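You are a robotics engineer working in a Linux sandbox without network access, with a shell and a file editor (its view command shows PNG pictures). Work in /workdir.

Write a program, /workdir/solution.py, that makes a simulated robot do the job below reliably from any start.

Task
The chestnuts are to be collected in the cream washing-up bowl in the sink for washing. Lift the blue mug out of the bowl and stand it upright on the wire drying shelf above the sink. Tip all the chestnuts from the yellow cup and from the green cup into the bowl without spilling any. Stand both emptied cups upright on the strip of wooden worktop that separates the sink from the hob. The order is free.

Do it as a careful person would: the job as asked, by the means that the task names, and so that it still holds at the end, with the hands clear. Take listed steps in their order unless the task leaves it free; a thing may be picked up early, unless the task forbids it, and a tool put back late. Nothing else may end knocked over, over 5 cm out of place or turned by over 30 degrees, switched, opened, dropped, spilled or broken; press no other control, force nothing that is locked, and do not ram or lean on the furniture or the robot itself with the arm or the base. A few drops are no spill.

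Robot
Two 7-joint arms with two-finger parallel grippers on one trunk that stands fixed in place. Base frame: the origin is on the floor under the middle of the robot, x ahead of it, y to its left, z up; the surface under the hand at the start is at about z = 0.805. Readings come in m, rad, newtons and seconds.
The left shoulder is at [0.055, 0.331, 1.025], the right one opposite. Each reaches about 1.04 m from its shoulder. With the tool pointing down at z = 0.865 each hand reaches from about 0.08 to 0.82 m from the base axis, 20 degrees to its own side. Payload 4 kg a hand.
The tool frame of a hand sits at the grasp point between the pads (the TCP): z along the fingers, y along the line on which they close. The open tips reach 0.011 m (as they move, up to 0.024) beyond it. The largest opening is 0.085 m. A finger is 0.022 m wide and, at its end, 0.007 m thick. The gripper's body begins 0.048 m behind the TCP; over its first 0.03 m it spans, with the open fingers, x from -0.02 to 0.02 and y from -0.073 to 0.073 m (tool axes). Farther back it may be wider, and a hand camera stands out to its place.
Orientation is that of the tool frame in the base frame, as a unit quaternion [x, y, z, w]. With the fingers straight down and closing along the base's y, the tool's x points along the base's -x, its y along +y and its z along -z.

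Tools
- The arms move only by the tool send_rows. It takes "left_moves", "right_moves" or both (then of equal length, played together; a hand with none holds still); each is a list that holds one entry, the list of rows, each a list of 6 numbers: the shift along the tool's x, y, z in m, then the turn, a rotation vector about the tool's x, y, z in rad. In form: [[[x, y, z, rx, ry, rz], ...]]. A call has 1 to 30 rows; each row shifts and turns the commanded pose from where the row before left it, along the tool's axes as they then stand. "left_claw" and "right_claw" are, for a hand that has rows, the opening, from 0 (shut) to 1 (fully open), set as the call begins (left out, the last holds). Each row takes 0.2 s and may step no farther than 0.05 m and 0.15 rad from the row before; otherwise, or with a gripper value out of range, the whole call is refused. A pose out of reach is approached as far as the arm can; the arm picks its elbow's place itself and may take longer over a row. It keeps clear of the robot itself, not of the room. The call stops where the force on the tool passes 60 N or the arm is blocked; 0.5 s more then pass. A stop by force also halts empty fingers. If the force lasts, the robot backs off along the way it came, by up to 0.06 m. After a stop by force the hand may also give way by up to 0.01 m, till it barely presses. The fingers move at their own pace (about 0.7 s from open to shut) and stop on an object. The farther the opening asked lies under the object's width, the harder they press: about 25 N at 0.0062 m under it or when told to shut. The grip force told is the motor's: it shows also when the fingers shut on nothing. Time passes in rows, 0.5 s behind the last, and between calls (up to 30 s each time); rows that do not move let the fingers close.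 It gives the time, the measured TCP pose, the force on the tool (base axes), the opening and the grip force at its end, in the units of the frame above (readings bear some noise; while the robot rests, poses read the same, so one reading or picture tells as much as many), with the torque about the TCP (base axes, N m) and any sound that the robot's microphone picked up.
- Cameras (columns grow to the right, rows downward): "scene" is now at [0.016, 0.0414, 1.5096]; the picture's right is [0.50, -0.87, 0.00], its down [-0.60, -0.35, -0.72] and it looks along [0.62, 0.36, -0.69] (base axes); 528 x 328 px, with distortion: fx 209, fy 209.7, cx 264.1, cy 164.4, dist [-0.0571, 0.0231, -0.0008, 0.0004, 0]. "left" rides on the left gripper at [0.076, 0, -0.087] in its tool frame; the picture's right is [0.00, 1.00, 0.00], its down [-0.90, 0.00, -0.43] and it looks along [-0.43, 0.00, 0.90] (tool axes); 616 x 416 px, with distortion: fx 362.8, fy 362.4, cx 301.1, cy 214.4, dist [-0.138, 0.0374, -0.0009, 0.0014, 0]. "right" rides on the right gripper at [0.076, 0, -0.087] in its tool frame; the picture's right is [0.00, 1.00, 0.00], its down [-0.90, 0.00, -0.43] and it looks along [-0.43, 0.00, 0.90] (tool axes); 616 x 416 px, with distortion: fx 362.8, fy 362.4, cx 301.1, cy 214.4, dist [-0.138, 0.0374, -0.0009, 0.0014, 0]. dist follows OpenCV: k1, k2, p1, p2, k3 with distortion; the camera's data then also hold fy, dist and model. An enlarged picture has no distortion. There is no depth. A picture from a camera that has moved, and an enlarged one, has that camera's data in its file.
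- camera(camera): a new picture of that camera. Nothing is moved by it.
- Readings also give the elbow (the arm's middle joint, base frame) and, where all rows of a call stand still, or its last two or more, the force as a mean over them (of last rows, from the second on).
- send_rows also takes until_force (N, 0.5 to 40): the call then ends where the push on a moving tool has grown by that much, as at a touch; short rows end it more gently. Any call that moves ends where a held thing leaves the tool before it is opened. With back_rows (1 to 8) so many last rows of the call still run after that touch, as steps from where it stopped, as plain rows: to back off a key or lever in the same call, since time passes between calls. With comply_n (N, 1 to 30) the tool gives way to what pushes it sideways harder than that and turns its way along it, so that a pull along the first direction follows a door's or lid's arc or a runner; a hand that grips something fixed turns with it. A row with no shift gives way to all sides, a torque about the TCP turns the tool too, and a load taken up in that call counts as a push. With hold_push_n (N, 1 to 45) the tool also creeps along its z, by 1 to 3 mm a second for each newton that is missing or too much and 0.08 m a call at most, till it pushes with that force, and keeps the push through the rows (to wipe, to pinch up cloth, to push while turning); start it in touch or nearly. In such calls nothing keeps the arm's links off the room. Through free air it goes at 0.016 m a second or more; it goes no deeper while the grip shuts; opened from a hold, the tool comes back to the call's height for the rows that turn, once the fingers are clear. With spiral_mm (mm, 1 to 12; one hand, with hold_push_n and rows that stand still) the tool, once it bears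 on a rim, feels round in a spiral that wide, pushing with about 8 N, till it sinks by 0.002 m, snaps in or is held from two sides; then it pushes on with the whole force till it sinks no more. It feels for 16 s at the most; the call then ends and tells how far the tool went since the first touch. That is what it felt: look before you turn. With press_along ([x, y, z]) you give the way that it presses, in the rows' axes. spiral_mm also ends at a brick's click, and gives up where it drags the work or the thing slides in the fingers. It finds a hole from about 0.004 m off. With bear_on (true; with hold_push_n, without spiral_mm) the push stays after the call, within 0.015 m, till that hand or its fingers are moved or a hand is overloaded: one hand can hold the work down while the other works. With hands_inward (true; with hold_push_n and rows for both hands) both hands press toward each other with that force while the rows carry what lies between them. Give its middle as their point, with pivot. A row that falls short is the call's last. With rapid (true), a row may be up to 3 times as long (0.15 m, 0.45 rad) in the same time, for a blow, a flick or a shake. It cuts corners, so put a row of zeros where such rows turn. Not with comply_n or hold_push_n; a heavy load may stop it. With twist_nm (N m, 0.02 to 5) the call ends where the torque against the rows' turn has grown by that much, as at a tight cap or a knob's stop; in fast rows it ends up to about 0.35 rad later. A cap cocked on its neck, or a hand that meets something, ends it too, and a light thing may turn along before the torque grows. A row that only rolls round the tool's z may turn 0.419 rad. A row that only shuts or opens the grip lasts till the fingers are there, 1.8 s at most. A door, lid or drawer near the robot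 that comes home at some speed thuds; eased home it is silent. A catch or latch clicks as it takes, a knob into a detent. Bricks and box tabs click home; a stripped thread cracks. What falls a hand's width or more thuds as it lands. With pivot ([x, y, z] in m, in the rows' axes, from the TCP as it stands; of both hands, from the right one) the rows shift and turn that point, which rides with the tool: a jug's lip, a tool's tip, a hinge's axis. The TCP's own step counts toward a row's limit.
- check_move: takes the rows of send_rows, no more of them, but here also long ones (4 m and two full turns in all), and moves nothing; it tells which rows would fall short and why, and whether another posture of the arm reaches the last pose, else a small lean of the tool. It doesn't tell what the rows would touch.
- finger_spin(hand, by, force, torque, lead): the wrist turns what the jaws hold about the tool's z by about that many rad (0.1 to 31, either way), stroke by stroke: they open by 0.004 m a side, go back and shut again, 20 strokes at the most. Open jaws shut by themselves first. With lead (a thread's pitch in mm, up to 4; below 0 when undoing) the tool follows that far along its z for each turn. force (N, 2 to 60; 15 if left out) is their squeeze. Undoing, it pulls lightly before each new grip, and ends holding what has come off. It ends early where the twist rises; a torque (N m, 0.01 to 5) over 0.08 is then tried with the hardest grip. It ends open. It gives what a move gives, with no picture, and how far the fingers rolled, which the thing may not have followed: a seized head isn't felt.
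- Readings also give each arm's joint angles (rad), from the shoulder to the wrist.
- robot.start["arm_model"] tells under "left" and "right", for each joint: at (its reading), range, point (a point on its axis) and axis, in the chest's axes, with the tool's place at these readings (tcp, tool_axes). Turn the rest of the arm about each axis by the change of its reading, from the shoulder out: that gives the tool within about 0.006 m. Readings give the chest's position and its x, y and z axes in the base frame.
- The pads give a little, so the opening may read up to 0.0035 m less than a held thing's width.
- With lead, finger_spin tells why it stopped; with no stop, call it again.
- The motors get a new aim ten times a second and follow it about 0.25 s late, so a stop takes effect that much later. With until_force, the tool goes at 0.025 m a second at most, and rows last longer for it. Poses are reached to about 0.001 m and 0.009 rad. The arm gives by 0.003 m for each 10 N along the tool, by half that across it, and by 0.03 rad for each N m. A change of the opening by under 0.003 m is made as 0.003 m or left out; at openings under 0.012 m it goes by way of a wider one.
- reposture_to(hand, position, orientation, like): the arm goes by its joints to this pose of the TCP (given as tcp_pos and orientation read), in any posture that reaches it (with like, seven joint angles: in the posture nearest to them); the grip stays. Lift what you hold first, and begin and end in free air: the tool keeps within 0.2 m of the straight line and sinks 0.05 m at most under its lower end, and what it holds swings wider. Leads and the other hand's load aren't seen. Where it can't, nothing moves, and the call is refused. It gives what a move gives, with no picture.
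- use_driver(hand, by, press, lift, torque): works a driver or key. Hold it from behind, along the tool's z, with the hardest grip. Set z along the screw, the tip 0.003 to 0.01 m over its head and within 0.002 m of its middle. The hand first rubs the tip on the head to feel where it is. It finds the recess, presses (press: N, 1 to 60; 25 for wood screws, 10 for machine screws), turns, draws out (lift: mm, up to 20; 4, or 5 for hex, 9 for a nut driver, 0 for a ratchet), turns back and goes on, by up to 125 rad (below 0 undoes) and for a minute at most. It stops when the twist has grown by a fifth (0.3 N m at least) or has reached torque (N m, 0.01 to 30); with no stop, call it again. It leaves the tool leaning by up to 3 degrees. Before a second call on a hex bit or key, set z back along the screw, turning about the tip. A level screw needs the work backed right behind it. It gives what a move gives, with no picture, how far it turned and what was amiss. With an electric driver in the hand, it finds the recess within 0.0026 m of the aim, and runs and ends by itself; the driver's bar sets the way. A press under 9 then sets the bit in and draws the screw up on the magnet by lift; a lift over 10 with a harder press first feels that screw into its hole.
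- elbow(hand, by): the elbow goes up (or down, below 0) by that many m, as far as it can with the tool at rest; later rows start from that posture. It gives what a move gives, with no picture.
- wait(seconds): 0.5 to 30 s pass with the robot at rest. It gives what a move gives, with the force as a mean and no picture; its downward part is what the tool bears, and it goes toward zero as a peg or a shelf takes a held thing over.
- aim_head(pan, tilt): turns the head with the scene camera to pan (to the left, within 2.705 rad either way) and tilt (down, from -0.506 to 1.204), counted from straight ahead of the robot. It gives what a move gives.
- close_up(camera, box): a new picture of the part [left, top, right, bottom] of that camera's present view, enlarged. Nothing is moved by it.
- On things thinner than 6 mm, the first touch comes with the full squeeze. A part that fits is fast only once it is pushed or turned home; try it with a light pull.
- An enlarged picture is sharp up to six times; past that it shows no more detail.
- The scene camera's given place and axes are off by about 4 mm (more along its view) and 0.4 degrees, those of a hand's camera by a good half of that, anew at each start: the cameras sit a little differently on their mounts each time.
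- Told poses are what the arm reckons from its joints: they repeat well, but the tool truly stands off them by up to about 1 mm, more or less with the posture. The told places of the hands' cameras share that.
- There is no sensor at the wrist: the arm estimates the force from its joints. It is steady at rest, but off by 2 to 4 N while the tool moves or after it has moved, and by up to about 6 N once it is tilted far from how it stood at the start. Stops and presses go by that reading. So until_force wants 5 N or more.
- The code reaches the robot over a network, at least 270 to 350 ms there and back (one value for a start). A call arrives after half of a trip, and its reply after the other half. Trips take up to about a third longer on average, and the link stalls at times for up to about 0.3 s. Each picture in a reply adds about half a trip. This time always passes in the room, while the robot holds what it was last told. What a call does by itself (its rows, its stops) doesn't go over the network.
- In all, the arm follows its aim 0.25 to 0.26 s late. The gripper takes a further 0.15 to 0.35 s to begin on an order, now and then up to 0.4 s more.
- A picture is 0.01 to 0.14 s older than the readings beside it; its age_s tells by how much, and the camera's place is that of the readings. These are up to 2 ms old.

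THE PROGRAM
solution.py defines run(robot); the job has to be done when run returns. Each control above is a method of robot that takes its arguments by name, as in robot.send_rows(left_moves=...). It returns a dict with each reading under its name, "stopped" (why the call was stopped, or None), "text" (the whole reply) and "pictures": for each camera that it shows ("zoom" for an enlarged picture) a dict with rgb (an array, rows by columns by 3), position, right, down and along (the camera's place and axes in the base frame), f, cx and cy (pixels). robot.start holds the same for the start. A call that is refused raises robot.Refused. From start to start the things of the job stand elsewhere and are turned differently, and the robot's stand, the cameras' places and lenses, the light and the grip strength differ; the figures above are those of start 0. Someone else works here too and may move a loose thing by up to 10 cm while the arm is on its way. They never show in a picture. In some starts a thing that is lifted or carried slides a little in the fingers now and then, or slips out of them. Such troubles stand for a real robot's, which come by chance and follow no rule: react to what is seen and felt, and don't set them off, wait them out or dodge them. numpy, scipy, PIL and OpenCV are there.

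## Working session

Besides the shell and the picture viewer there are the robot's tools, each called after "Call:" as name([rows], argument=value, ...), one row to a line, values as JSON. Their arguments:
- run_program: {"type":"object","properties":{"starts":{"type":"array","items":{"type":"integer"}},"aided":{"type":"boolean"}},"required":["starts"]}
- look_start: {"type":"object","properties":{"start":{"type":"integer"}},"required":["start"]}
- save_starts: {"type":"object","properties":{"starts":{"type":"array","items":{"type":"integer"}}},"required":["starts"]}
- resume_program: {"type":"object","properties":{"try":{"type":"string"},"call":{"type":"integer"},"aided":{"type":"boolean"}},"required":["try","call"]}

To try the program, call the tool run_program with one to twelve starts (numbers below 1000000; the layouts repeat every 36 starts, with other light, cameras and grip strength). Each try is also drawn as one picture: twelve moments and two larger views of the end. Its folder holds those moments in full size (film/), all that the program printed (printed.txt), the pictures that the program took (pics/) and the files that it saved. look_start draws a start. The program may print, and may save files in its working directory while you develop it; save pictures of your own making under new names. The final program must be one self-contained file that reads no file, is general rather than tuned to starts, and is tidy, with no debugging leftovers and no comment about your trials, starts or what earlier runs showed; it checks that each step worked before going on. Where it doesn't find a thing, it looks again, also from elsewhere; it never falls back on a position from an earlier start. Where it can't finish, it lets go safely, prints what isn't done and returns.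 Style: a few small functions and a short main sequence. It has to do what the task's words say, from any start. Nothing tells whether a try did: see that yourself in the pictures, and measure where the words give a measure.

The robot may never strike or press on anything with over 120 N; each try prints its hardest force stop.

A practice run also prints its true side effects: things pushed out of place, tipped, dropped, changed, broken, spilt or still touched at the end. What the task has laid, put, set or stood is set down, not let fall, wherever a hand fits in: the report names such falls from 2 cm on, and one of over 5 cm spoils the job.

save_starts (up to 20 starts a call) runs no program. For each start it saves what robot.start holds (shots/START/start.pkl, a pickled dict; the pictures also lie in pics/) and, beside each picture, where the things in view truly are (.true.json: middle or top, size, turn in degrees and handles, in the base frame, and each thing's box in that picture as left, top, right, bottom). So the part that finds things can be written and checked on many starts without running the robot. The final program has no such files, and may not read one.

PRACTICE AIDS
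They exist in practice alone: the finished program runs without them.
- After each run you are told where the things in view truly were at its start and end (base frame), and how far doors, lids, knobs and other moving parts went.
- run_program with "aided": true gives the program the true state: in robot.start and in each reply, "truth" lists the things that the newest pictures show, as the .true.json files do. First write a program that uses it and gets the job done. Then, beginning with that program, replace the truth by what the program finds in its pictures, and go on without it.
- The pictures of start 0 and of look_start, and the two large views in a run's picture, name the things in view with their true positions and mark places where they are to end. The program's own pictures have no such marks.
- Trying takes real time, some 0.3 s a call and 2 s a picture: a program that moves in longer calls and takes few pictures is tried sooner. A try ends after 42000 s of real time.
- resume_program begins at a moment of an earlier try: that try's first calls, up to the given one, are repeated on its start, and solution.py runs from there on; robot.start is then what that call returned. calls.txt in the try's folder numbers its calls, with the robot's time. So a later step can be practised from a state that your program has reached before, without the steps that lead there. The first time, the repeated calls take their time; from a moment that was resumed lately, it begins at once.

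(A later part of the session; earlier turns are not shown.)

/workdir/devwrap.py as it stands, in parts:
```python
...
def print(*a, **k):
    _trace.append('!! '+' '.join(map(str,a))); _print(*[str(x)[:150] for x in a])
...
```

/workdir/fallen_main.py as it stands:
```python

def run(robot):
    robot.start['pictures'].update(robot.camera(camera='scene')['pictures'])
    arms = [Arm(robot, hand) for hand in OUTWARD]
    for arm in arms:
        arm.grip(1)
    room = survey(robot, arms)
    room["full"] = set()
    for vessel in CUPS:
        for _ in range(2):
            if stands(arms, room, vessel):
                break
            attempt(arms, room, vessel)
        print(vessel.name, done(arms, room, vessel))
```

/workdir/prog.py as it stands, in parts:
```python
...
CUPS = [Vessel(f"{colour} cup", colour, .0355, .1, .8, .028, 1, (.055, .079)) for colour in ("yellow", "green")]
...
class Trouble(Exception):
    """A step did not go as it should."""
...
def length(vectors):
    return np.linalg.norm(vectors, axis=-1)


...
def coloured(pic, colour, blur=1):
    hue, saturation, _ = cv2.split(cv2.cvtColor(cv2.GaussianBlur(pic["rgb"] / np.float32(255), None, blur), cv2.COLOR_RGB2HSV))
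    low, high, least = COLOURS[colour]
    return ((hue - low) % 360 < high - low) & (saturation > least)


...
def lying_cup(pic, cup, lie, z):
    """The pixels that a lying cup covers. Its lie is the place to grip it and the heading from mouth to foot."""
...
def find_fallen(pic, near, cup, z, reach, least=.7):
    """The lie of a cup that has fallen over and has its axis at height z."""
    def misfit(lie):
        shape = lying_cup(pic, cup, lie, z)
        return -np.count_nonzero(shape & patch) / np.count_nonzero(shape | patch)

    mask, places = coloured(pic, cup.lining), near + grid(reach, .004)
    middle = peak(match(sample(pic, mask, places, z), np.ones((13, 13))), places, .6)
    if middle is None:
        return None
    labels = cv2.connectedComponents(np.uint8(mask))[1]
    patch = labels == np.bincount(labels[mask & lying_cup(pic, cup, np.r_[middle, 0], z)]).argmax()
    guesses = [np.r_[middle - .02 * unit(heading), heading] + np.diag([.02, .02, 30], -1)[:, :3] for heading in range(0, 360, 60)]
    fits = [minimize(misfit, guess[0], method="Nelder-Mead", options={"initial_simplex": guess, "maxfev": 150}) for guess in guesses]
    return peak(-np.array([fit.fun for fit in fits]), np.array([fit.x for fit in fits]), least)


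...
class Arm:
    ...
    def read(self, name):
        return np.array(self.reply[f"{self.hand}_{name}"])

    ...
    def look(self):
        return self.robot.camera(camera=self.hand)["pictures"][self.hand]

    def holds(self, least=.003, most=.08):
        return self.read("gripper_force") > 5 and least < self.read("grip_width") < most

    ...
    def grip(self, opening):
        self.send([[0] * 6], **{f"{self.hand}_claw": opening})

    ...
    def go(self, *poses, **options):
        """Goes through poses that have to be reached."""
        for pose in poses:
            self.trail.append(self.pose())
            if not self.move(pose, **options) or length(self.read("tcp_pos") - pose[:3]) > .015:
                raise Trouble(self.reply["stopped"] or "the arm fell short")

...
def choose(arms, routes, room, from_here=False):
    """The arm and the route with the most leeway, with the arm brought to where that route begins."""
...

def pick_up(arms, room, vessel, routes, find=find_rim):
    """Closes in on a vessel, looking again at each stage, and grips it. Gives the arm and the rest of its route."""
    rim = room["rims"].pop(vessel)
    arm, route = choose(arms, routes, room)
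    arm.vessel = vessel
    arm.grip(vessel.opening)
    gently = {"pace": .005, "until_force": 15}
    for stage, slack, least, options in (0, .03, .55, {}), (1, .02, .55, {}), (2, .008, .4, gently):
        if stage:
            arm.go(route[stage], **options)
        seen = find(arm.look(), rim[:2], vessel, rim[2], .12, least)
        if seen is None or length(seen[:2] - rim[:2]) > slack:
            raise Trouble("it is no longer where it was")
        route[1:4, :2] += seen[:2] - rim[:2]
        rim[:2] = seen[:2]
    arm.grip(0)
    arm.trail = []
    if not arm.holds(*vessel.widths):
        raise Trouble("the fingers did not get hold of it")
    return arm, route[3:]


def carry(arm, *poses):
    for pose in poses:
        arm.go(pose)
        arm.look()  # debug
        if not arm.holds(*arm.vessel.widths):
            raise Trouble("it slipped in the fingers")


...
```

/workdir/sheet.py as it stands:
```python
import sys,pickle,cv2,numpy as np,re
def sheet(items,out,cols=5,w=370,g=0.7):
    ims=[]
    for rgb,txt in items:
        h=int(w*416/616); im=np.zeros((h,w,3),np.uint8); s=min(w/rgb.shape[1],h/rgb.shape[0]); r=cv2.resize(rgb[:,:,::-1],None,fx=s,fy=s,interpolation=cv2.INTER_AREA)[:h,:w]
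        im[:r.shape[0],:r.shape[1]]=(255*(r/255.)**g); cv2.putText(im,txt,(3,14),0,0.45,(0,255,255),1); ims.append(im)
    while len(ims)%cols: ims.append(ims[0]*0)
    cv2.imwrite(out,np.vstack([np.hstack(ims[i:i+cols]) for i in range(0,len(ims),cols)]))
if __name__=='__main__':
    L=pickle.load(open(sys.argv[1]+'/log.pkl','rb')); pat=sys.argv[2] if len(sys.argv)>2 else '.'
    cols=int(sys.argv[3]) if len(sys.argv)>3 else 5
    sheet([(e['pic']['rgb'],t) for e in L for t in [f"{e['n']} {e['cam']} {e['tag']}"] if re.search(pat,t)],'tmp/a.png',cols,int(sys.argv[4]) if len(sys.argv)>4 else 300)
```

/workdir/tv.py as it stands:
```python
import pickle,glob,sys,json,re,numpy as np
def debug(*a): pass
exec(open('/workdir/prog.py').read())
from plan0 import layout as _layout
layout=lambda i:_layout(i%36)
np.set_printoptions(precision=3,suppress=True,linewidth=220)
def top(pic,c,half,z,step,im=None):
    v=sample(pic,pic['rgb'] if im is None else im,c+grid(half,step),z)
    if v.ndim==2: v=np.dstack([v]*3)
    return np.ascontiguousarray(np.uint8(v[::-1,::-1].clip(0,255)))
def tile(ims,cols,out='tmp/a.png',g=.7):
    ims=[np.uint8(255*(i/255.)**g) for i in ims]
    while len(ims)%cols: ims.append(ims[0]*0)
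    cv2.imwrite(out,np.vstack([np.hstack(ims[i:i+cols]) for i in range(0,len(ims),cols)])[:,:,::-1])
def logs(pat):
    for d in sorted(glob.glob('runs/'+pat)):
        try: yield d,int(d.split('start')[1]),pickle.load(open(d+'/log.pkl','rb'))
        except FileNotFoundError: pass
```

```bash
cd /workdir && cut -c1-260 runs/030_start73/trace.txt | awk '/#68 /,/#78 /' | cut -c1-200; python sheet.py runs/030_start73 pick_up 3 420
```

```text
  #68 402.8 posture r [ 0.448 -0.595  1.339] w0.0853 g0.0 F[-0.1, -1.5, 0.0] q[-0.57 -0.2   0.02  1.5   0.02  0.9  -0.01]  
      find_fallen peak [ 0.712 -0.122] 1.0 0.6
      find_fallen peak [  0.702  -0.124 198.532] 0.97 0.7
      <genexpr> left 72 score -2.48 min -1.76 [0.702, -0.124, 0.836, -61.543, 30.376, -81.416] [0.595, -0.165, 0.872, 0.0, 90.0, 0.0]
      <genexpr> right 600 score -0.64 min -0.27 [0.702, -0.124, 0.836, 98.607, 30.376, 81.416] [0.475, -0.165, 0.872, 90.0, 90.0, 0.0]
  #69 408.3 posture r [ 0.709 -0.169  1.023] w0.0853 g0.1 F[2.1, 0.6, -1.1] q[-0.04  1.04 -0.26  0.37 -0.31  1.76  0.14]  
  #70 410.1 grip r [ 0.709 -0.168  1.022] w0.0853 g0.1 F[1.9, 0.7, -1.1] q[-0.04  1.04 -0.26  0.37 -0.31  1.75  0.14]  
  #71 pic right attempt/right_cup/pick_up
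      find_fallen peak [ 0.686 -0.128] 1.0 0.6
      find_fallen peak [  0.701  -0.123 198.797] 0.86 0.55
  #72 412.9 pick_up r [ 0.708 -0.168  0.914] w0.0853 g0.0 F[1.2, 0.0, -0.1] q[-0.06  1.06 -0.23  0.7  -0.33  1.46  0.29]  
  #73 pic right attempt/right_cup/pick_up
      find_fallen peak [ 0.665 -0.131] 0.92 0.6
      find_fallen peak [ 0.659 -0.138 65.877] 0.61 0.55
!! green cup: it is no longer where it was
  #74 414.7 grip r [ 0.708 -0.168  0.914] w0.0853 g0.0 F[0.8, 0.2, -0.3] q[-0.06  1.05 -0.23  0.7  -0.33  1.46  0.29]  
  #75 415.7 let_go r [ 0.709 -0.172  0.921] w0.0853 g0.0 F[0.8, -0.6, -0.4] q[-0.06  1.05 -0.23  0.68 -0.33  1.48  0.29]  
  #76 418.2 let_go r [ 0.707 -0.172  1.059] w0.0853 g0.1 F[1.6, 0.1, -0.8] q[-0.    1.13 -0.23  0.07 -0.35  1.96  0.07]  
  #77 422.9 posture r [ 0.448 -0.594  1.34 ] w0.0853 g0.1 F[1.6, -0.6, 0.3] q[-0.57 -0.2   0.02  1.49  0.01  0.91 -0.  ]  
  #79 pic scene stands/find_vessel/from_head
  #80 pic zoom stands/find_vessel/from_head
      find_rim peak [ 0.591 -0.118] 0.44 0.55
      <genexpr> left 9 score 1.76 min 2.32 [0.545, -0.1, 1.154, -45.0, 20.0, 0.0] [0.545, -0.1, 1.154, -45.0, 20.0, 0.0]
      <genexpr> right 21 score 3.24 min 3.93 [0.521, -0.189, 1.154, 15.0, 20.0, 0.0] [0.521, -0.189, 1.154, 15.0, 20.0, 0.0]
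  #81 428.9 posture r [ 0.521 -0.189  1.153] w0.0853 g0.2 F[-0.6, 0.0, -0.9] q[ 0.26  0.15 -0.05  1.41  0.03  1.23 -0.06]  
  #82 429.9 grip r [ 0.521 -0.189  1.153] w0.0853 g0.0 F[-0.5, -0.3, -0.8] q[ 0.26  0.15 -0.05  1.41  0.03  1.23 -0.06]  
  #83 pic right stands/find_vessel/from_above
  #84 433.7 posture r [ 0.448 -0.594  1.339] w0.0853 g0.0 F[0.1, 0.8, 0.1] q[-0.57 -0.2   0.02  1.5   0.    0.9  -0.  ]  
      find_rim peak [ 0.685 -0.134] 0.37 0.55
      <genexpr> left 12 score 2.46 min 3.02 [0.445, -0.1, 1.154, -45.0, 20.0, 0.0] [0.445, -0.1, 1.154, -45.0, 20.0, 0.0]
      <genexpr> right 21 score 3.25 min 3.88 [0.43, -0.211, 1.154, 30.0, 20.0, 0.0] [0.43, -0.211, 1.154, 30.0, 20.0, 0.0]
  #85 437.1 posture r [ 0.43  -0.211  1.154] w0.0853 g0.0 F[-0.8, 0.2, -0.1] q[ 0.06 -0.06 -0.15  1.63 -0.12  1.24  0.33]  
  #86 438.1 grip r [ 0.43  -0.211  1.154] w0.0853 g0.1 F[-1.0, 0.1, -0.2] q[ 0.06 -0.06 -0.15  1.63 -0.12  1.24  0.33]  
  #87 pic right stands/find_vessel/from_above
  #88 441.7 posture r [ 0.449 -0.594  1.339] w0.0853 g0.0 F[0.8, 0.2, -1.5] q[-0.57 -0.2   0.02  1.5   0.01  0.9  -0.01]  
      find_rim peak [ 0.632 -0.142] 0.24 0.55
      <genexpr> right 21 score 2.63 min 3.18 [0.621, -0.189, 1.154, 15.0, 20.0, 0.0] [0.621, -0.189, 1.154, 15.0, 20.0, 0.0]
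  #89 445.3 posture r [ 0.621 -0.189  1.153] w0.0853 g0.1 F[-0.8, 0.5, -1.4] q[ 0.24  0.39 -0.01  1.09  0.    1.31  0.02]  
  #90 446.3 grip r [ 0.621 -0.189  1.153] w0.0853 g0.0 F[-0.6, 0.2, -1.4] q[ 0.24  0.39 -0.01  1.09  0.    1.31  0.02]  
  #91 pic right stands/find_vessel/from_above
  #92 449.9 posture r [ 0.448 -0.595  1.339] w0.0853 g0.0 F[-0.2, 0.4, 0.0] q[-0.56 -0.2   0.03  1.5   0.01  0.91 -0.  ]  
      find_rim peak [ 0.689 -0.128] 0.3 0.55
  #94 pic scene stands/find_vessel/from_head
      find_rim peak [ 0.591 -0.115] 0.4 0.55
  #96 pic scene attempt/glance/from_head
      find_bowl peak [0.622 0.142] 0.68 0.47
      find_rim peak [ 0.774 -0.156] 0.73 0.55
  #98 pic scene attempt/stands/find_vessel/from_head
  #99 pic zoom attempt/stands/find_vessel/from_head
      find_rim peak [ 0.774 -0.16 ] 0.81 0.55
  #101 pic scene attempt/stands/find_vessel/from_head
  #102 pic zoom attempt/stands/find_vessel/from_head
      find_rim peak [ 0.591 -0.117] 0.46 0.55
      <genexpr> left 9 score 1.76 min 2.32 [0.545, -0.1, 1.154, -45.0, 20.0, 0.0] [0.545, -0.1, 1.154, -45.0, 20.0, 0.0]
      <genexpr> right 21 score 3.24 min 3.93 [0.521, -0.189, 1.154, 15.0, 20.0, 0.0] [0.521, -0.189, 1.154, 15.0, 20.0, 0.0]
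  #103 463.2 posture r [ 0.521 -0.188  1.153] w0.0853 g0.1 F[1.7, -0.4, -0.8] q[ 0.25  0.15 -0.06  1.41  0.03  1.23 -0.06]  
  #104 464.2 grip r [ 0.521 -0.189  1.153] w0.0853 g0.1 F[1.6, -0.5, -0.8] q[ 0.25  0.15 -0.06  1.41  0.03  1.23 -0.06]  
  #105 pic right attempt/stands/find_vessel/from_above
  #106 468.2 posture r [ 0.449 -0.594  1.339] w0.0853 g0.2 F[1.1, -0.6, -1.2] q[-0.57 -0.2   0.02  1.5   0.01  0.9  -0.01]  
      find_rim peak [ 0.685 -0.135] 0.36 0.55
      <genexpr> left 12 score 2.46 min 3.02 [0.445, -0.1, 1.154, -45.0, 20.0, 0.0] [0.445, -0.1, 1.154, -45.0, 20.0, 0.0]
      <genexpr> right 21 score 3.25 min 3.88 [0.43, -0.211, 1.154, 30.0, 20.0, 0.0] [0.43, -0.211, 1.154, 30.0, 20.0, 0.0]
  #107 471.6 posture r [ 0.429 -0.211  1.153] w0.0853 g0.1 F[-0.5, 0.7, -1.9] q[ 0.1  -0.07 -0.12  1.64 -0.12  1.24  0.32]  
  #108 472.6 grip r [ 0.43  -0.211  1.154] w0.0853 g0.1 F[-0.8, 0.9, -2.1] q[ 0.1  -0.06 -0.12  1.64 -0.12  1.24  0.33]  
  #109 pic right attempt/stands/find_vessel/from_above
  #110 476.2 posture r [ 0.448 -0.594  1.339] w0.0853 g0.1 F[-1.5, 0.1, -0.3] q[-0.56 -0.2   0.03  1.5   0.02  0.9  -0.01]  
      find_rim peak [ 0.632 -0.142] 0.24 0.55
      <genexpr> right 21 score 2.63 min 3.18 [0.621, -0.189, 1.154, 15.0, 20.0, 0.0] [0.621, -0.189, 1.154, 15.0, 20.0, 0.0]
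  #111 479.8 posture r [ 0.621 -0.188  1.153] w0.0853 g0.0 F[0.3, 1.0, -1.1] q[ 0.23  0.39 -0.01  1.09  0.    1.31  0.02]  
  #112 480.8 grip r [ 0.621 -0.189  1.153] w0.0853 g0.1 F[0.1, 0.8, -1.3] q[ 0.23  0.39 -0.01  1.09  0.    1.31  0.02]  
  #113 pic right attempt/stands/find_vessel/from_above
  #114 484.4 posture r [ 0.448 -0.594  1.34 ] w0.0853 g0.0 F[0.5, 0.6, -0.6] q[-0.54 -0.2   0.04  1.5   0.02  0.9  -0.01]  
      find_rim peak [ 0.69  -0.128] 0.3 0.55
  #116 pic scene attempt/stands/find_vessel/from_head
      find_rim peak [ 0.591 -0.115] 0.42 0.55
  #118 pic scene attempt/right_cup/find_vessel/from_head
  #119 pic zoom attempt/right_cup/find_vessel/from_head
      find_fallen peak [ 0.666 -0.125] 1.0 0.6
      find_fallen peak [ 0.658 -0.124  7.241] 0.88 0.7
      <genexpr> left 12 score 2.2 min 2.75 [0.593, -0.059, 1.086, -45.0, 20.0, 0.0] [0.593, -0.059, 1.086, -45.0, 20.0, 0.0]
      <genexpr> right 21 score 3.16 min 3.73 [0.578, -0.17, 1.086, 30.0, 20.0, 0.0] [0.578, -0.17, 1.086, 30.0, 20.0, 0.0]
  #120 492.4 posture r [ 0.578 -0.17   1.086] w0.0853 g0.1 F[1.1, -0.7, -1.5] q[ 0.16  0.32 -0.13  1.41 -0.05  1.08  0.27]  
  #121 493.5 grip r [ 0.578 -0.17   1.086] w0.0853 g0.1 F[1.3, -0.6, -1.6] q[ 0.15  0.32 -0.13  1.41 -0.05  1.08  0.27]  
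  #122 pic right attempt/right_cup/find_vessel/from_above
  #123 497.6 posture r [ 0.448 -0.594  1.339] w0.0853 g0.2 F[0.9, -1.9, 0.4] q[-0.56 -0.2   0.03  1.5   0.01  0.91 -0.  ]  
      find_fallen peak [ 0.682 -0.132] 1.0 0.6
      find_fallen peak [  0.702  -0.124 198.761] 0.97 0.7
      <genexpr> left 72 score -2.48 min -1.87 [0.702, -0.124, 0.836, -61.314, 30.376, 98.584] [0.595, -0.165, 0.872, 0.0, 90.0, 180.0]
      <genexpr> right 600 score -0.64 min -0.27 [0.702, -0.124, 0.836, 98.836, 30.376, 81.416] [0.475, -0.165, 0.872, 90.0, 90.0, 0.0]
  #124 502.9 posture r [ 0.71  -0.168  1.023] w0.0853 g0.0 F[0.8, 0.9, 0.1] q[-0.04  1.05 -0.26  0.36 -0.31  1.77  0.15]  
  #125 504.7 grip r [ 0.709 -0.168  1.022] w0.0853 g0.0 F[0.6, 1.2, 0.2] q[-0.04  1.05 -0.26  0.36 -0.31  1.76  0.15]  
  #126 pic right attempt/right_cup/pick_up
      find_fallen peak [ 0.678 -0.132] 1.0 0.6
      find_fallen peak [  0.701  -0.123 198.755] 0.87 0.55
  #127 507.7 pick_up r [ 0.707 -0.169  0.915] w0.0853 g0.0 F[0.0, -0.6, -0.8] q[-0.06  1.05 -0.22  0.71 -0.34  1.45  0.3 ]  
  #128 pic right attempt/right_cup/pick_up
      find_fallen peak [ 0.665 -0.131] 0.93 0.6
      find_fallen peak [ 0.66  -0.137 63.359] 0.62 0.55
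!! green cup: it is no longer where it was
  #129 509.6 grip r [ 0.707 -0.169  0.915] w0.0853 g0.0 F[0.1, -0.6, -0.8] q[-0.06  1.05 -0.22  0.71 -0.34  1.45  0.3 ]  
  #130 510.6 let_go r [ 0.708 -0.172  0.92 ] w0.0853 g0.1 F[-0.2, -0.6, -0.1] q[-0.06  1.05 -0.22  0.7  -0.34  1.46  0.3 ]  
  #131 513.4 let_go r [ 0.708 -0.172  1.054] w0.0853 g0.1 F[-0.2, 0.5, -0.9] q[ 0.    1.14 -0.2   0.05 -0.39  1.97  0.07]  
  #132 518.1 posture r [ 0.448 -0.594  1.339] w0.0853 g0.0 F[0.9, -0.1, -0.4] q[-0.57 -0.2   0.03  1.5   0.    0.9   0.  ]  
  #134 pic scene done/stands/find_vessel/from_head
  #135 pic zoom done/stands/find_vessel/from_head
      find_rim peak [ 0.591 -0.118] 0.45 0.55
      <genexpr> left 9 score 1.76 min 2.32 [0.545, -0.1, 1.154, -45.0, 20.0, 0.0] [0.545, -0.1, 1.154, -45.0, 20.0, 0.0]
      <genexpr> right 21 score 3.24 min 3.93 [0.521, -0.189, 1.154, 15.0, 20.0, 0.0] [0.521, -0.189, 1.154, 15.0, 20.0, 0.0]
  #136 524.0 posture r [ 0.521 -0.188  1.154] w0.0853 g0.1 F[0.4, -0.3, -2.2] q[ 0.31  0.15  0.    1.41  0.02  1.24 -0.05]  
  #137 525.1 grip r [ 0.521 -0.189  1.154] w0.0853 g0.1 F[0.3, -0.5, -2.1] q[ 0.31  0.15  0.    1.41  0.02  1.24 -0.05]  
  #138 pic right done/stands/find_vessel/from_above
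  #139 528.9 posture r [ 0.448 -0.594  1.339] w0.0853 g0.0 F[0.4, -0.5, -0.5] q[-0.57 -0.2   0.02  1.5   0.02  0.9  -0.01]  
      find_rim peak [ 0.684 -0.135] 0.38 0.55
      <genexpr> left 12 score 2.46 min 3.02 [0.445, -0.1, 1.154, -45.0, 20.0, 0.0] [0.445, -0.1, 1.154, -45.0, 20.0, 0.0]
      <genexpr> right 21 score 3.25 min 3.88 [0.43, -0.211, 1.154, 30.0, 20.0, 0.0] [0.43, -0.211, 1.154, 30.0, 20.0, 0.0]
  #140 532.2 posture r [ 0.43  -0.211  1.154] w0.0853 g0.0 F[-0.1, -1.7, 0.1] q[ 0.06 -0.06 -0.15  1.63 -0.12  1.24  0.33]  
  #141 533.3 grip r [ 0.43  -0.211  1.154] w0.0853 g0.0 F[-0.1, -1.7, -0.1] q[ 0.06 -0.06 -0.15  1.63 -0.12  1.24  0.32]  
  #142 pic right done/stands/find_vessel/from_above
  #143 536.7 posture r [ 0.448 -0.594  1.339] w0.0853 g0.1 F[1.9, -1.6, -0.7] q[-0.55 -0.2   0.04  1.5   0.02  0.9  -0.01]  
      find_rim peak [ 0.633 -0.142] 0.26 0.55
      <genexpr> right 21 score 2.63 min 3.18 [0.621, -0.189, 1.154, 15.0, 20.0, 0.0] [0.621, -0.189, 1.154, 15.0, 20.0, 0.0]
  #144 540.3 posture r [ 0.621 -0.188  1.154] w0.0853 g0.0 F[0.0, 0.5, 0.6] q[ 0.23  0.39 -0.02  1.08  0.    1.32  0.02]  
  #145 541.3 grip r [ 0.621 -0.189  1.154] w0.0853 g0.1 F[0.0, 0.2, 0.3] q[ 0.23  0.39 -0.02  1.08  0.    1.32  0.02]  
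  #146 pic right done/stands/find_vessel/from_above
  #147 544.9 posture r [ 0.449 -0.594  1.339] w0.0853 g0.1 F[0.2, 0.7, -0.9] q[-0.56 -0.2   0.02  1.5   0.02  0.9  -0.02]  
      find_rim peak [ 0.694 -0.138] 0.32 0.55
  #149 pic scene done/stands/find_vessel/from_head
      find_rim peak [ 0.591 -0.115] 0.39 0.55
!! green cup False
```

View /workdir/tmp/a.png

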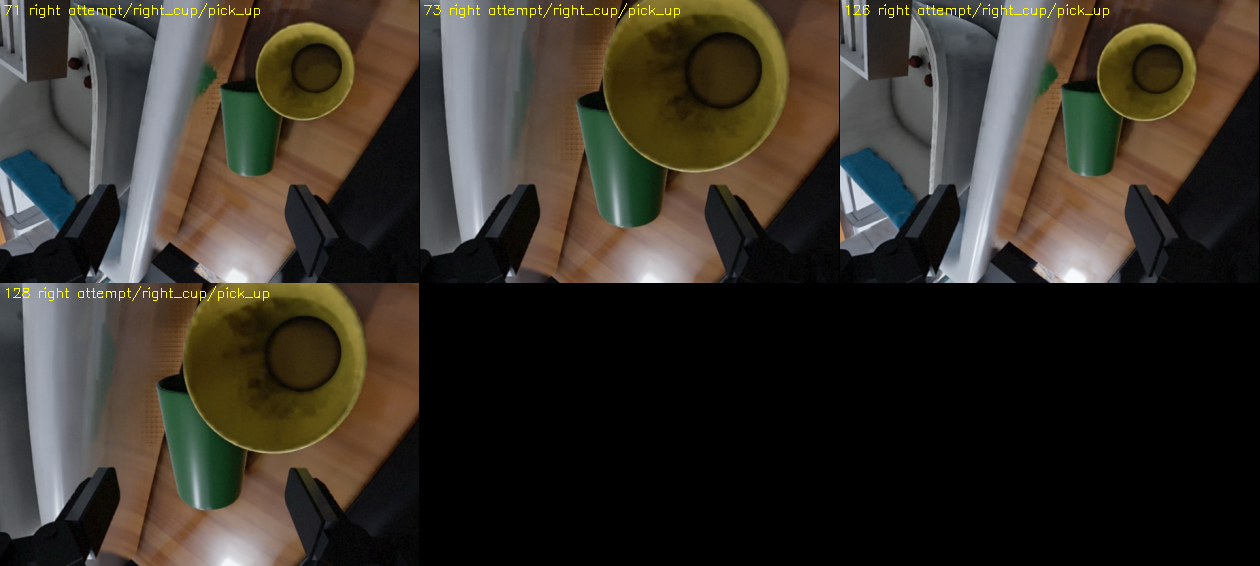

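```bash
cd /workdir && python - <<'E'
s=open('prog.py').read()
s=s.replace("        shape = lying_cup(pic, cup, lie, z)\n","        shape = lying_cup(pic, cup, lie, z) & ~hidden\n")
s=s.replace("    labels = cv2.connectedComponents","    hidden = coloured(pic, CUPS[CUPS.index(cup) - 1].lining)\n    labels = cv2.connectedComponents")
open('prog.py','w').write(s)
E
cat > t14.py <<'E'
exec(open('/workdir/tv.py').read())
def debug(*a): print('    ',*a)
for d,s,L in logs('030_*'):
  for e in L:
    if 'pick_up' in e['tag']: find_fallen(e['pic'],np.r_[.702,-.124],CUPS[1],.8325,.12,.5)
E
python t14.py;  cat prog.py fallen_main.py devwrap.py > solution.py
```

```text
     peak [ 0.686 -0.128] 1.0 0.6
     peak [  0.702  -0.123 198.515] 0.98 0.5
     peak [ 0.662 -0.136] 0.91 0.6
     peak [  0.7    -0.123 199.081] 0.91 0.5
     peak [ 0.678 -0.132] 1.0 0.6
     peak [  0.702  -0.123 198.52 ] 0.98 0.5
     peak [ 0.666 -0.132] 0.93 0.6
     peak [  0.7    -0.123 198.988] 0.91 0.5
```

Call:
resume_program(try="010_start73", call=142)

```text
start 73: the program ran to its end; ended at 560 s after 153 calls; force stops 0; side effects: plastic beaker tipped; picture: runs/031_start73/film.png
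truly, at the start (base frame, m): enamel mug middle [0.62, 0.125, 0.879], turned -90.0 degrees; plastic cup middle [0.441, -0.166, 0.85], turned -117.0 degrees; washing up bowl middle [0.62, 0.14, 0.903], turned -90.0 degrees; worktop next to the sink top [0.6, -0.17, 0.8], turned -90.0 degrees; plastic cup middle [0.591, -0.21, 0.85], turned 88.0 degrees; dish cloth middle [0.473, 0.126, 0.931], its own corners [[0.468, 0.224, 0.883], [0.465, 0.035, 0.874], [0.482, 0.029, 0.909], [0.477, 0.215, 0.9]], 15% lying open
truly, at the end (base frame, m): enamel mug middle [0.832, 0.161, 1.078], turned -51.0 degrees; drying shelf top [0.85, 0.105, 1.038], turned -90.0 degrees; plastic cup middle [0.768, -0.167, 0.85], turned -140.0 degrees; washing up bowl middle [0.62, 0.14, 0.903], turned -90.0 degrees; worktop next to the sink top [0.6, -0.17, 0.8], turned -90.0 degrees; plastic cup middle [0.682, -0.132, 0.832], turned 90.0 degrees
truly, parts that move: brass tap spout turns from -15 (shut) to 45 (open) degrees: 3 at the start, 3 to 3 on the way, 3 at the end; brass tap hot handle turns from 0 (shut) to 120 (open) degrees: 0 at the start, 0 to 0 on the way, 0 at the end; kettle lid turns from 0 (shut) to 82 (open) degrees: -0 at the start, -0 to -0 on the way, -0 at the end; brass tap cold handle turns from 0 (shut) to 120 (open) degrees: 0 at the start, 0 to 0 on the way, 0 at the end; sink rail drying shelf turns from 0 (shut) to 88 (open) degrees: -0 at the start, -0 to -0 on the way, -0 at the end; sink rail drying rack slides from -30 (shut) to 0 (open) mm: -0 at the start, -0 to -0 on the way, -0 at the end; sink rail caddy slides from -90 (shut) to 40 (open) mm: -0 at the start, -0 to -0 on the way, -0 at the end; sink rail grater hook slides from -10 (shut)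 to 10 (open) mm: 0 at the start, 0 to 0 on the way, 0 at the end
yellow cup True
green cup: it is no longer where it was
green cup: it is no longer where it was
green cup False
```

```bash
cd /workdir && grep -m1 -B14 '^!! green' runs/031_start73/trace.txt | cut -c1-170; python sheet.py runs/031_start73 pick_up 3 420
```

```text
      <genexpr> left 72 score -2.47 min -1.76 [0.702, -0.124, 0.836, -61.575, 30.376, -81.416] [0.595, -0.165, 0.872, 0.0, 90.0, 0.0]
      <genexpr> right 600 score -0.66 min -0.27 [0.702, -0.124, 0.836, 98.575, 30.376, 81.416] [0.475, -0.165, 0.872, 90.0, 90.0, 0.0]
  #69 409.4 posture r [ 0.709 -0.169  1.023] w0.0853 g0.0 F[0.9, 0.2, -0.8] q[-0.04  1.04 -0.26  0.39 -0.31  1.74  0.15]  
  #70 410.4 grip r [ 0.709 -0.169  1.023] w0.0853 g0.1 F[0.9, 0.1, -0.7] q[-0.04  1.04 -0.26  0.39 -0.31  1.74  0.15]  
  #71 pic right attempt/right_cup/pick_up
      find_fallen peak [ 0.686 -0.128] 1.0 0.6
      find_fallen peak [  0.701  -0.123 198.686] 0.98 0.55
  #72 413.6 pick_up r [ 0.708 -0.168  0.913] w0.0853 g0.1 F[0.4, 0.9, -0.3] q[-0.06  1.06 -0.22  0.7  -0.34  1.46  0.3 ]  
  #73 pic right attempt/right_cup/pick_up
      find_fallen peak [ 0.665 -0.135] 0.92 0.6
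      find_fallen peak [  0.7    -0.123 199.077] 0.91 0.55
  #74 418.8 pick_up r [ 0.702 -0.126  0.839] w0.0856 g0.4 F[1.3, -3.3, 1.0] q[-0.01  1.11 -0.23  0.84 -0.35  1.25  0.32]  
  #75 pic right attempt/right_cup/pick_up
      find_fallen peak [ 0.604 -0.055] 0.43 0.6
!! green cup: it is no longer where it was
```

View /workdir/tmp/a.png

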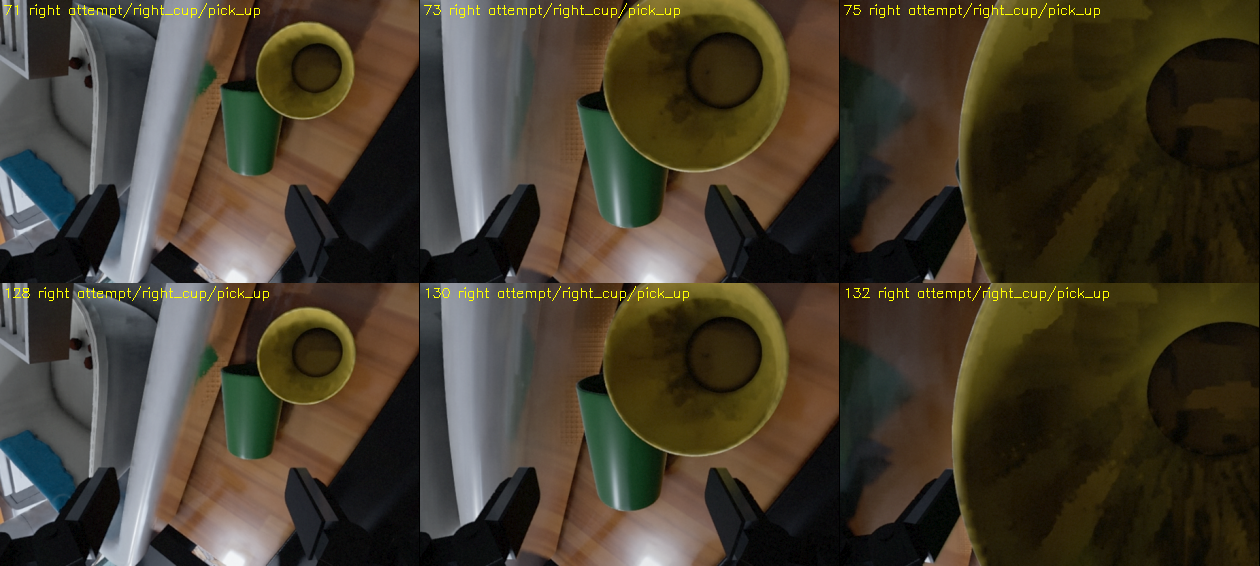

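```bash
cd /workdir && python - <<'E'
s=open('prog.py').read()
a=s.index('def pick_up'); b=s.index('def carry')
new='''def pick_up(arms, room, vessel, routes, find=find_rim):
    """Closes in on a vessel, looking again on the way, and grips it. Gives the arm and the rest of its route."""
    def realign(slack, least=.55):
        seen = find(arm.look(), rim[:2], vessel, rim[2], .12, least)
        if seen is None or length(seen[:2] - rim[:2]) > slack:
            raise Trouble("it is not seen where it was")
        route[1:4, :2] += seen[:2] - rim[:2]
        rim[:2] = seen[:2]

    rim = room["rims"].pop(vessel)
    arm, route = choose(arms, routes, room)
    arm.vessel = vessel
    arm.grip(vessel.opening)
    realign(.03)
    arm.go(route[1])
    realign(.02)
    arm.go(route[2], pace=.005, until_force=15)
    if find is find_rim:
        realign(.008, .4)
    arm.grip(0)
    arm.trail = []
    if not arm.holds(*vessel.widths):
        raise Trouble("the fingers did not get hold of it")
    return arm, route[3:]


'''
open('prog.py','w').write(s[:a]+new+s[b:])
E
cat prog.py fallen_main.py devwrap.py > solution.py
```

```text
(no output)
```

Call:
resume_program(try="010_start73", call=142)

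```text
start 73: the program ran to its end; ended at 469 s after 98 calls; force stops 0; side effects: none; picture: runs/032_start73/film.png
truly, at the start (base frame, m): enamel mug middle [0.62, 0.125, 0.879], turned -90.0 degrees; plastic cup middle [0.441, -0.166, 0.85], turned -117.0 degrees; washing up bowl middle [0.62, 0.14, 0.903], turned -90.0 degrees; worktop next to the sink top [0.6, -0.17, 0.8], turned -90.0 degrees; plastic cup middle [0.591, -0.21, 0.85], turned 88.0 degrees; dish cloth middle [0.473, 0.126, 0.931], its own corners [[0.468, 0.224, 0.883], [0.465, 0.035, 0.874], [0.482, 0.029, 0.909], [0.477, 0.215, 0.9]], 15% lying open
truly, at the end (base frame, m): enamel mug middle [0.832, 0.161, 1.078], turned -51.0 degrees; drying shelf top [0.85, 0.105, 1.038], turned -90.0 degrees; plastic cup middle [0.776, -0.171, 0.85], turned -137.0 degrees; washing up bowl middle [0.62, 0.14, 0.903], turned -90.0 degrees; worktop next to the sink top [0.6, -0.17, 0.8], turned -90.0 degrees; plastic cup middle [0.478, -0.166, 0.85], turned 73.0 degrees
truly, parts that move: brass tap spout turns from -15 (shut) to 45 (open) degrees: 3 at the start, 3 to 3 on the way, 3 at the end; brass tap hot handle turns from 0 (shut) to 120 (open) degrees: 0 at the start, 0 to 0 on the way, 0 at the end; kettle lid turns from 0 (shut) to 82 (open) degrees: -0 at the start, -0 to -0 on the way, -0 at the end; brass tap cold handle turns from 0 (shut) to 120 (open) degrees: 0 at the start, 0 to 0 on the way, 0 at the end; sink rail drying shelf turns from 0 (shut) to 88 (open) degrees: -0 at the start, -0 to -0 on the way, -0 at the end; sink rail drying rack slides from -30 (shut) to 0 (open) mm: -0 at the start, -0 to -0 on the way, -0 at the end; sink rail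 grater hook slides from -10 (shut) to 10 (open) mm: 0 at the start, 0 to 0 on the way, 0 at the end; sink rail caddy slides from -90 (shut) to 40 (open) mm: -0 at the start, -0 to -0 on the way, -0 at the end
yellow cup True
green cup True
```

View /workdir/runs/032_start73/film.png

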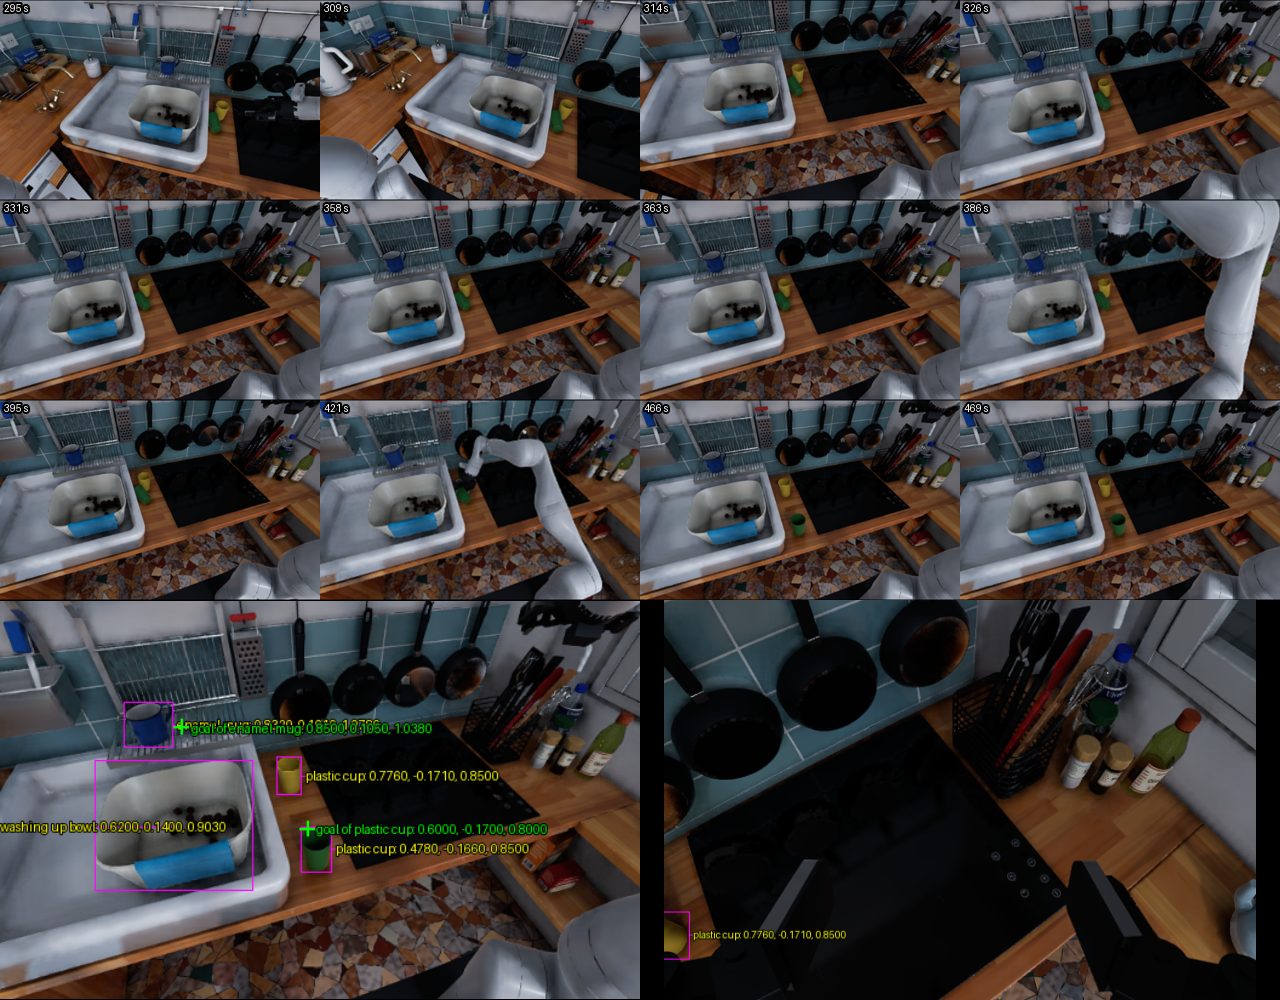

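```bash
cd /workdir && cp prog.py old/prog_032.py && awk '/#74 /,/#92 /' runs/032_start73/trace.txt | grep -v "pic \|peak" | sed 's/ q\[[^]]*\]//' | cut -c1-130 | head -20
```

```text
  #74 420.8 pick_up r [ 0.701 -0.126  0.836] w0.0861 g0.9 F[0.9, -4.2, 1.5]  
  #75 422.7 grip r [ 0.7   -0.126  0.835] w0.0705 g26.9 F[1.6, -3.6, 2.7]  
  #76 424.0 carry r [ 0.7   -0.137  0.858] w0.0705 g26.8 F[1.6, 0.0, -1.3]  
  #78 427.2 carry r [ 0.702 -0.14   1.031] w0.0705 g26.4 F[0.2, 0.4, -2.0]  
  #80 432.7 carry r [ 0.589 -0.153  1.057] w0.0705 g26.5 F[2.1, 0.3, -1.6]  
  #82 438.2 carry r [ 0.475 -0.164  1.081] w0.0705 g26.6 F[2.6, -0.5, -1.7]  
  #84 440.8 carry r [ 0.475 -0.165  0.974] w0.0705 g26.6 F[2.6, -1.4, 0.3]  
  #86 442.7 set_down r [ 0.475 -0.165  0.917] w0.0705 g27.0 F[3.3, 0.1, -0.9]  
  #87 448.3 lower r [ 0.474 -0.166  0.871] w0.0705 g26.1 F[2.8, 0.0, -0.1] stopped in row 24 (right hand): the force on the tool c
  #88 449.8 lower r [ 0.474 -0.166  0.871] w0.0705 g27.2 F[2.6, 0.2, 0.1] stopped in row 3 (right hand): the force on the tool cha
  #89 451.4 grip r [ 0.474 -0.166  0.871] w0.0853 g0.1 F[2.6, 0.1, -0.2]  
  #90 453.5 let_go r [ 0.474 -0.256  0.871] w0.0853 g0.0 F[2.1, -1.4, -0.1]  
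  #91 456.9 let_go r [ 0.473 -0.256  1.13 ] w0.0853 g0.1 F[1.6, -0.9, -1.2]  
  #92 464.1 posture r [ 0.449 -0.594  1.339] w0.0853 g0.1 F[0.2, -0.4, -1.4]  
```

```bash
cd /workdir && cat > t18.py <<'E'
exec(open('/workdir/tv.py').read())
for d,s,L in logs('0[12][0-9]_*'):
    if not '011'<=d[5:8]<='028': continue
    B,_=layout(s); S=B-(.02,.31); seen=None
    for e in L:
        for t in e['truth'] or []:
            if t['name']=='plastic cup' and t.get('tilt',0)>45 and t['centre'][2]<.9: seen=(e['n'],(np.array(t['centre'][:2])-S).round(2),t['centre'][2],t['tilt'])
    print(d[5:],B[0],seen,L[-1]['n'],open(d+'/calls.txt').read().split('\n')[-2])
E
python t18.py
```

```text
(no output)
```

```bash
cd /workdir && ls runs/020_start86 runs/015_start88; for r in runs/01[1-9]_* runs/02[0-8]_*; do echo "$r | $(tail -1 $r/calls.txt) | $(tail -2 $r/printed.txt | tr '\n' ' ' | cut -c1-170)"; done
```

```text
runs/015_start88:
calls.txt
film
film.png
pics
printed.txt
solution.py

runs/020_start86:
calls.txt
film
film.png
pics
printed.txt
solution.py
stress.txt
runs/011_start73 | 139 284.6 s camera | [0.5958, -0.1639, 0.8717] 0.0 16.6 [{'name': 'plastic cup', 'centre': [0.748, -0.164, 0.85], 'size': [0.074, 0.072, 0.1], 'yaw': -131.0, 'tilt': 0, 'foot_top_z': [0.8, 0.
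runs/012_start73 | 165 315.9 s camera | 313.6 0.8927 0.0423 22.9 [-3.  0. 45.] 40  315.5 0.9043 0.0423 22.7 [-3.  0. 45.] 40  
runs/013_start73 | 145 288.2 s camera | 284.5 [ 0.595 -0.165  0.879] 0.0684 15.2 (array([-12.,  -0.,  10.]), [0.596, -0.163, 0.864], 3)  287.9 [ 0.595 -0.165  0.88 ] 0.0684 15.1 (array([-12.,  -0.,  10.]), [0.5
runs/014_start82 | 141 287.9 s camera | 284.2 [ 0.687 -0.225  0.907] 0.0672 0.1 (array([-107., -110.,  -29.]), [0.551, -0.241, 0.832], 85)  287.5 [ 0.687 -0.225  0.907] 0.0672 0.0 (array([-108., -110.,  -29.]),
runs/015_start88 | 141 289.7 s camera | 285.9 [ 0.732 -0.226  0.908] 0.0672 0.1 (array([-106., -180.,  -56.]), [0.523, -0.225, 0.85], 0)  289.3 [ 0.732 -0.226  0.908] 0.0672 0.1 (array([-106., -180.,  -56.]), [
runs/016_start101 | 141 294.5 s camera | 290.6 [ 0.688 -0.225  0.907] 0.0684 0.0 (array([-161.,  -44., -118.]), [0.556, -0.365, 0.838], 85)  294.0 [ 0.688 -0.225  0.907] 0.0684 0.0 (array([-161.,  -44., -118.]),
runs/017_start82 | 91 183.9 s camera | 180.1 [ 0.688 -0.224  0.907] 0.066 0.2 (array([-57., -42.,  17.]), [0.643, -0.217, 0.85], 1)  183.4 [ 0.688 -0.224  0.907] 0.066 0.2 (array([-57., -42.,  17.]), [0.643, -
runs/018_start86 | 155 307.9 s wait |                       ~~~~~~~~~~~~~~~~~~~~~~~^^^^^^^^^ KeyError: 'scene' 
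runs/019_start101 | 155 318.1 s wait |                       ~~~~~~~~~~~~~~~~~~~~~~~^^^^^^^^^ KeyError: 'scene' 
runs/020_start86 | 226 460.6 s reposture_to | 
runs/021_start101 | 467 1000.3 s reposture_to | 
runs/022_start86 | 199 419.5 s reposture_to | 
runs/023_start86 | 214 436.9 s reposture_to | 
runs/024_start77 | 275 576.0 s reposture_to | 
runs/025_start95 | 294 612.5 s reposture_to | 
runs/026_start86 | 229 472.7 s reposture_to | 
runs/027_start86 | 200 409.2 s reposture_to | 
runs/028_start77 | 251 511.2 s reposture_to | 
```

```bash
cd /workdir && python - <<'E'
import cv2,glob,numpy as np
ims=[]
for r in '020 022 023 024 025 026 027 028'.split():
    d=glob.glob(f'runs/{r}_*')[0]; im=cv2.imread(d+'/film.png'); im=im[600:,:640]; im=cv2.resize(im,(400,250),interpolation=cv2.INTER_AREA); cv2.putText(im,r,(5,20),0,.7,(0,255,255),2); ims.append(im)
cv2.imwrite('tmp/a.png',np.vstack([np.hstack(ims[:4]),np.hstack(ims[4:])]))
E
```

```text
(no output)
```

View /workdir/tmp/a.png

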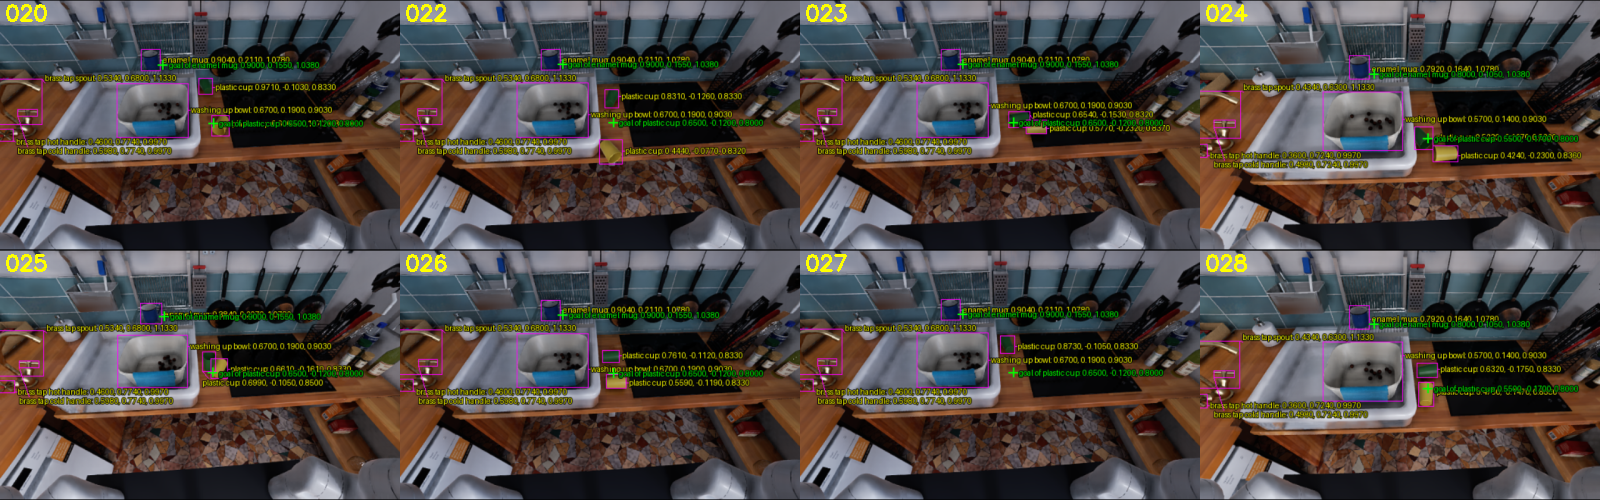

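Call:
resume_program(try="022_start86", call=199)

```text
start 86: the program ran to its end; ended at 779 s after 184 calls; force stops 0; side effects: none; picture: runs/033_start86/film.png
truly, at the start (base frame, m): enamel mug middle [0.67, 0.175, 0.879], turned -90.0 degrees; drying shelf top [0.9, 0.155, 1.038], turned -90.0 degrees; plastic cup middle [0.628, -0.099, 0.85], turned 120.0 degrees; washing up bowl middle [0.67, 0.19, 0.903], turned -90.0 degrees; plastic cup middle [0.756, -0.151, 0.85], turned 74.0 degrees; dish cloth middle [0.523, 0.176, 0.931], its own corners [[0.518, 0.274, 0.883], [0.515, 0.085, 0.874], [0.532, 0.079, 0.909], [0.527, 0.265, 0.9]], 15% lying open
truly, at the end (base frame, m): enamel mug middle [0.904, 0.211, 1.078], turned -13.0 degrees; drying shelf top [0.9, 0.155, 1.038], turned -90.0 degrees; plastic cup middle [0.517, -0.127, 0.85], turned 125.0 degrees; washing up bowl middle [0.67, 0.19, 0.903], turned -90.0 degrees; worktop next to the sink top [0.65, -0.12, 0.8], turned -90.0 degrees; plastic cup middle [0.798, -0.108, 0.85], turned -135.0 degrees; brass tap spout middle [0.534, 0.68, 1.133], turned to 3.0 degrees (shut -15.0, open 45.0)
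truly, parts that move: brass tap spout turns from -15 (shut) to 45 (open) degrees: 3 at the start, 3 to 3 on the way, 3 at the end; brass tap hot handle turns from 0 (shut) to 120 (open) degrees: 0 at the start, 0 to 0 on the way, 0 at the end; brass tap cold handle turns from 0 (shut) to 120 (open) degrees: 0 at the start, 0 to 0 on the way, 0 at the end; sink rail drying shelf turns from 0 (shut) to 88 (open) degrees: -0 at the start, -0 to -0 on the way, -0 at the end; sink rail drying rack slides from -30 (shut) to 0 (open) mm: 0 at the start, 0 to 0 on the way, -0 at the end; sink rail grater hook slides from -10 (shut) to 10 (open) mm: 0 at the start, 0 to 0 on the way, 0 at the end; sink rail caddy slides from -90 (shut) to 40 (open) mm: -0 at the start, -0 to -0 on the way, -0 at the end; pan rail first hook slides from -40 (shut) to 40 (open) mm: 0 at the start, 0 to 0 on the way, 0 at the end
yellow cup True
green cup True
```

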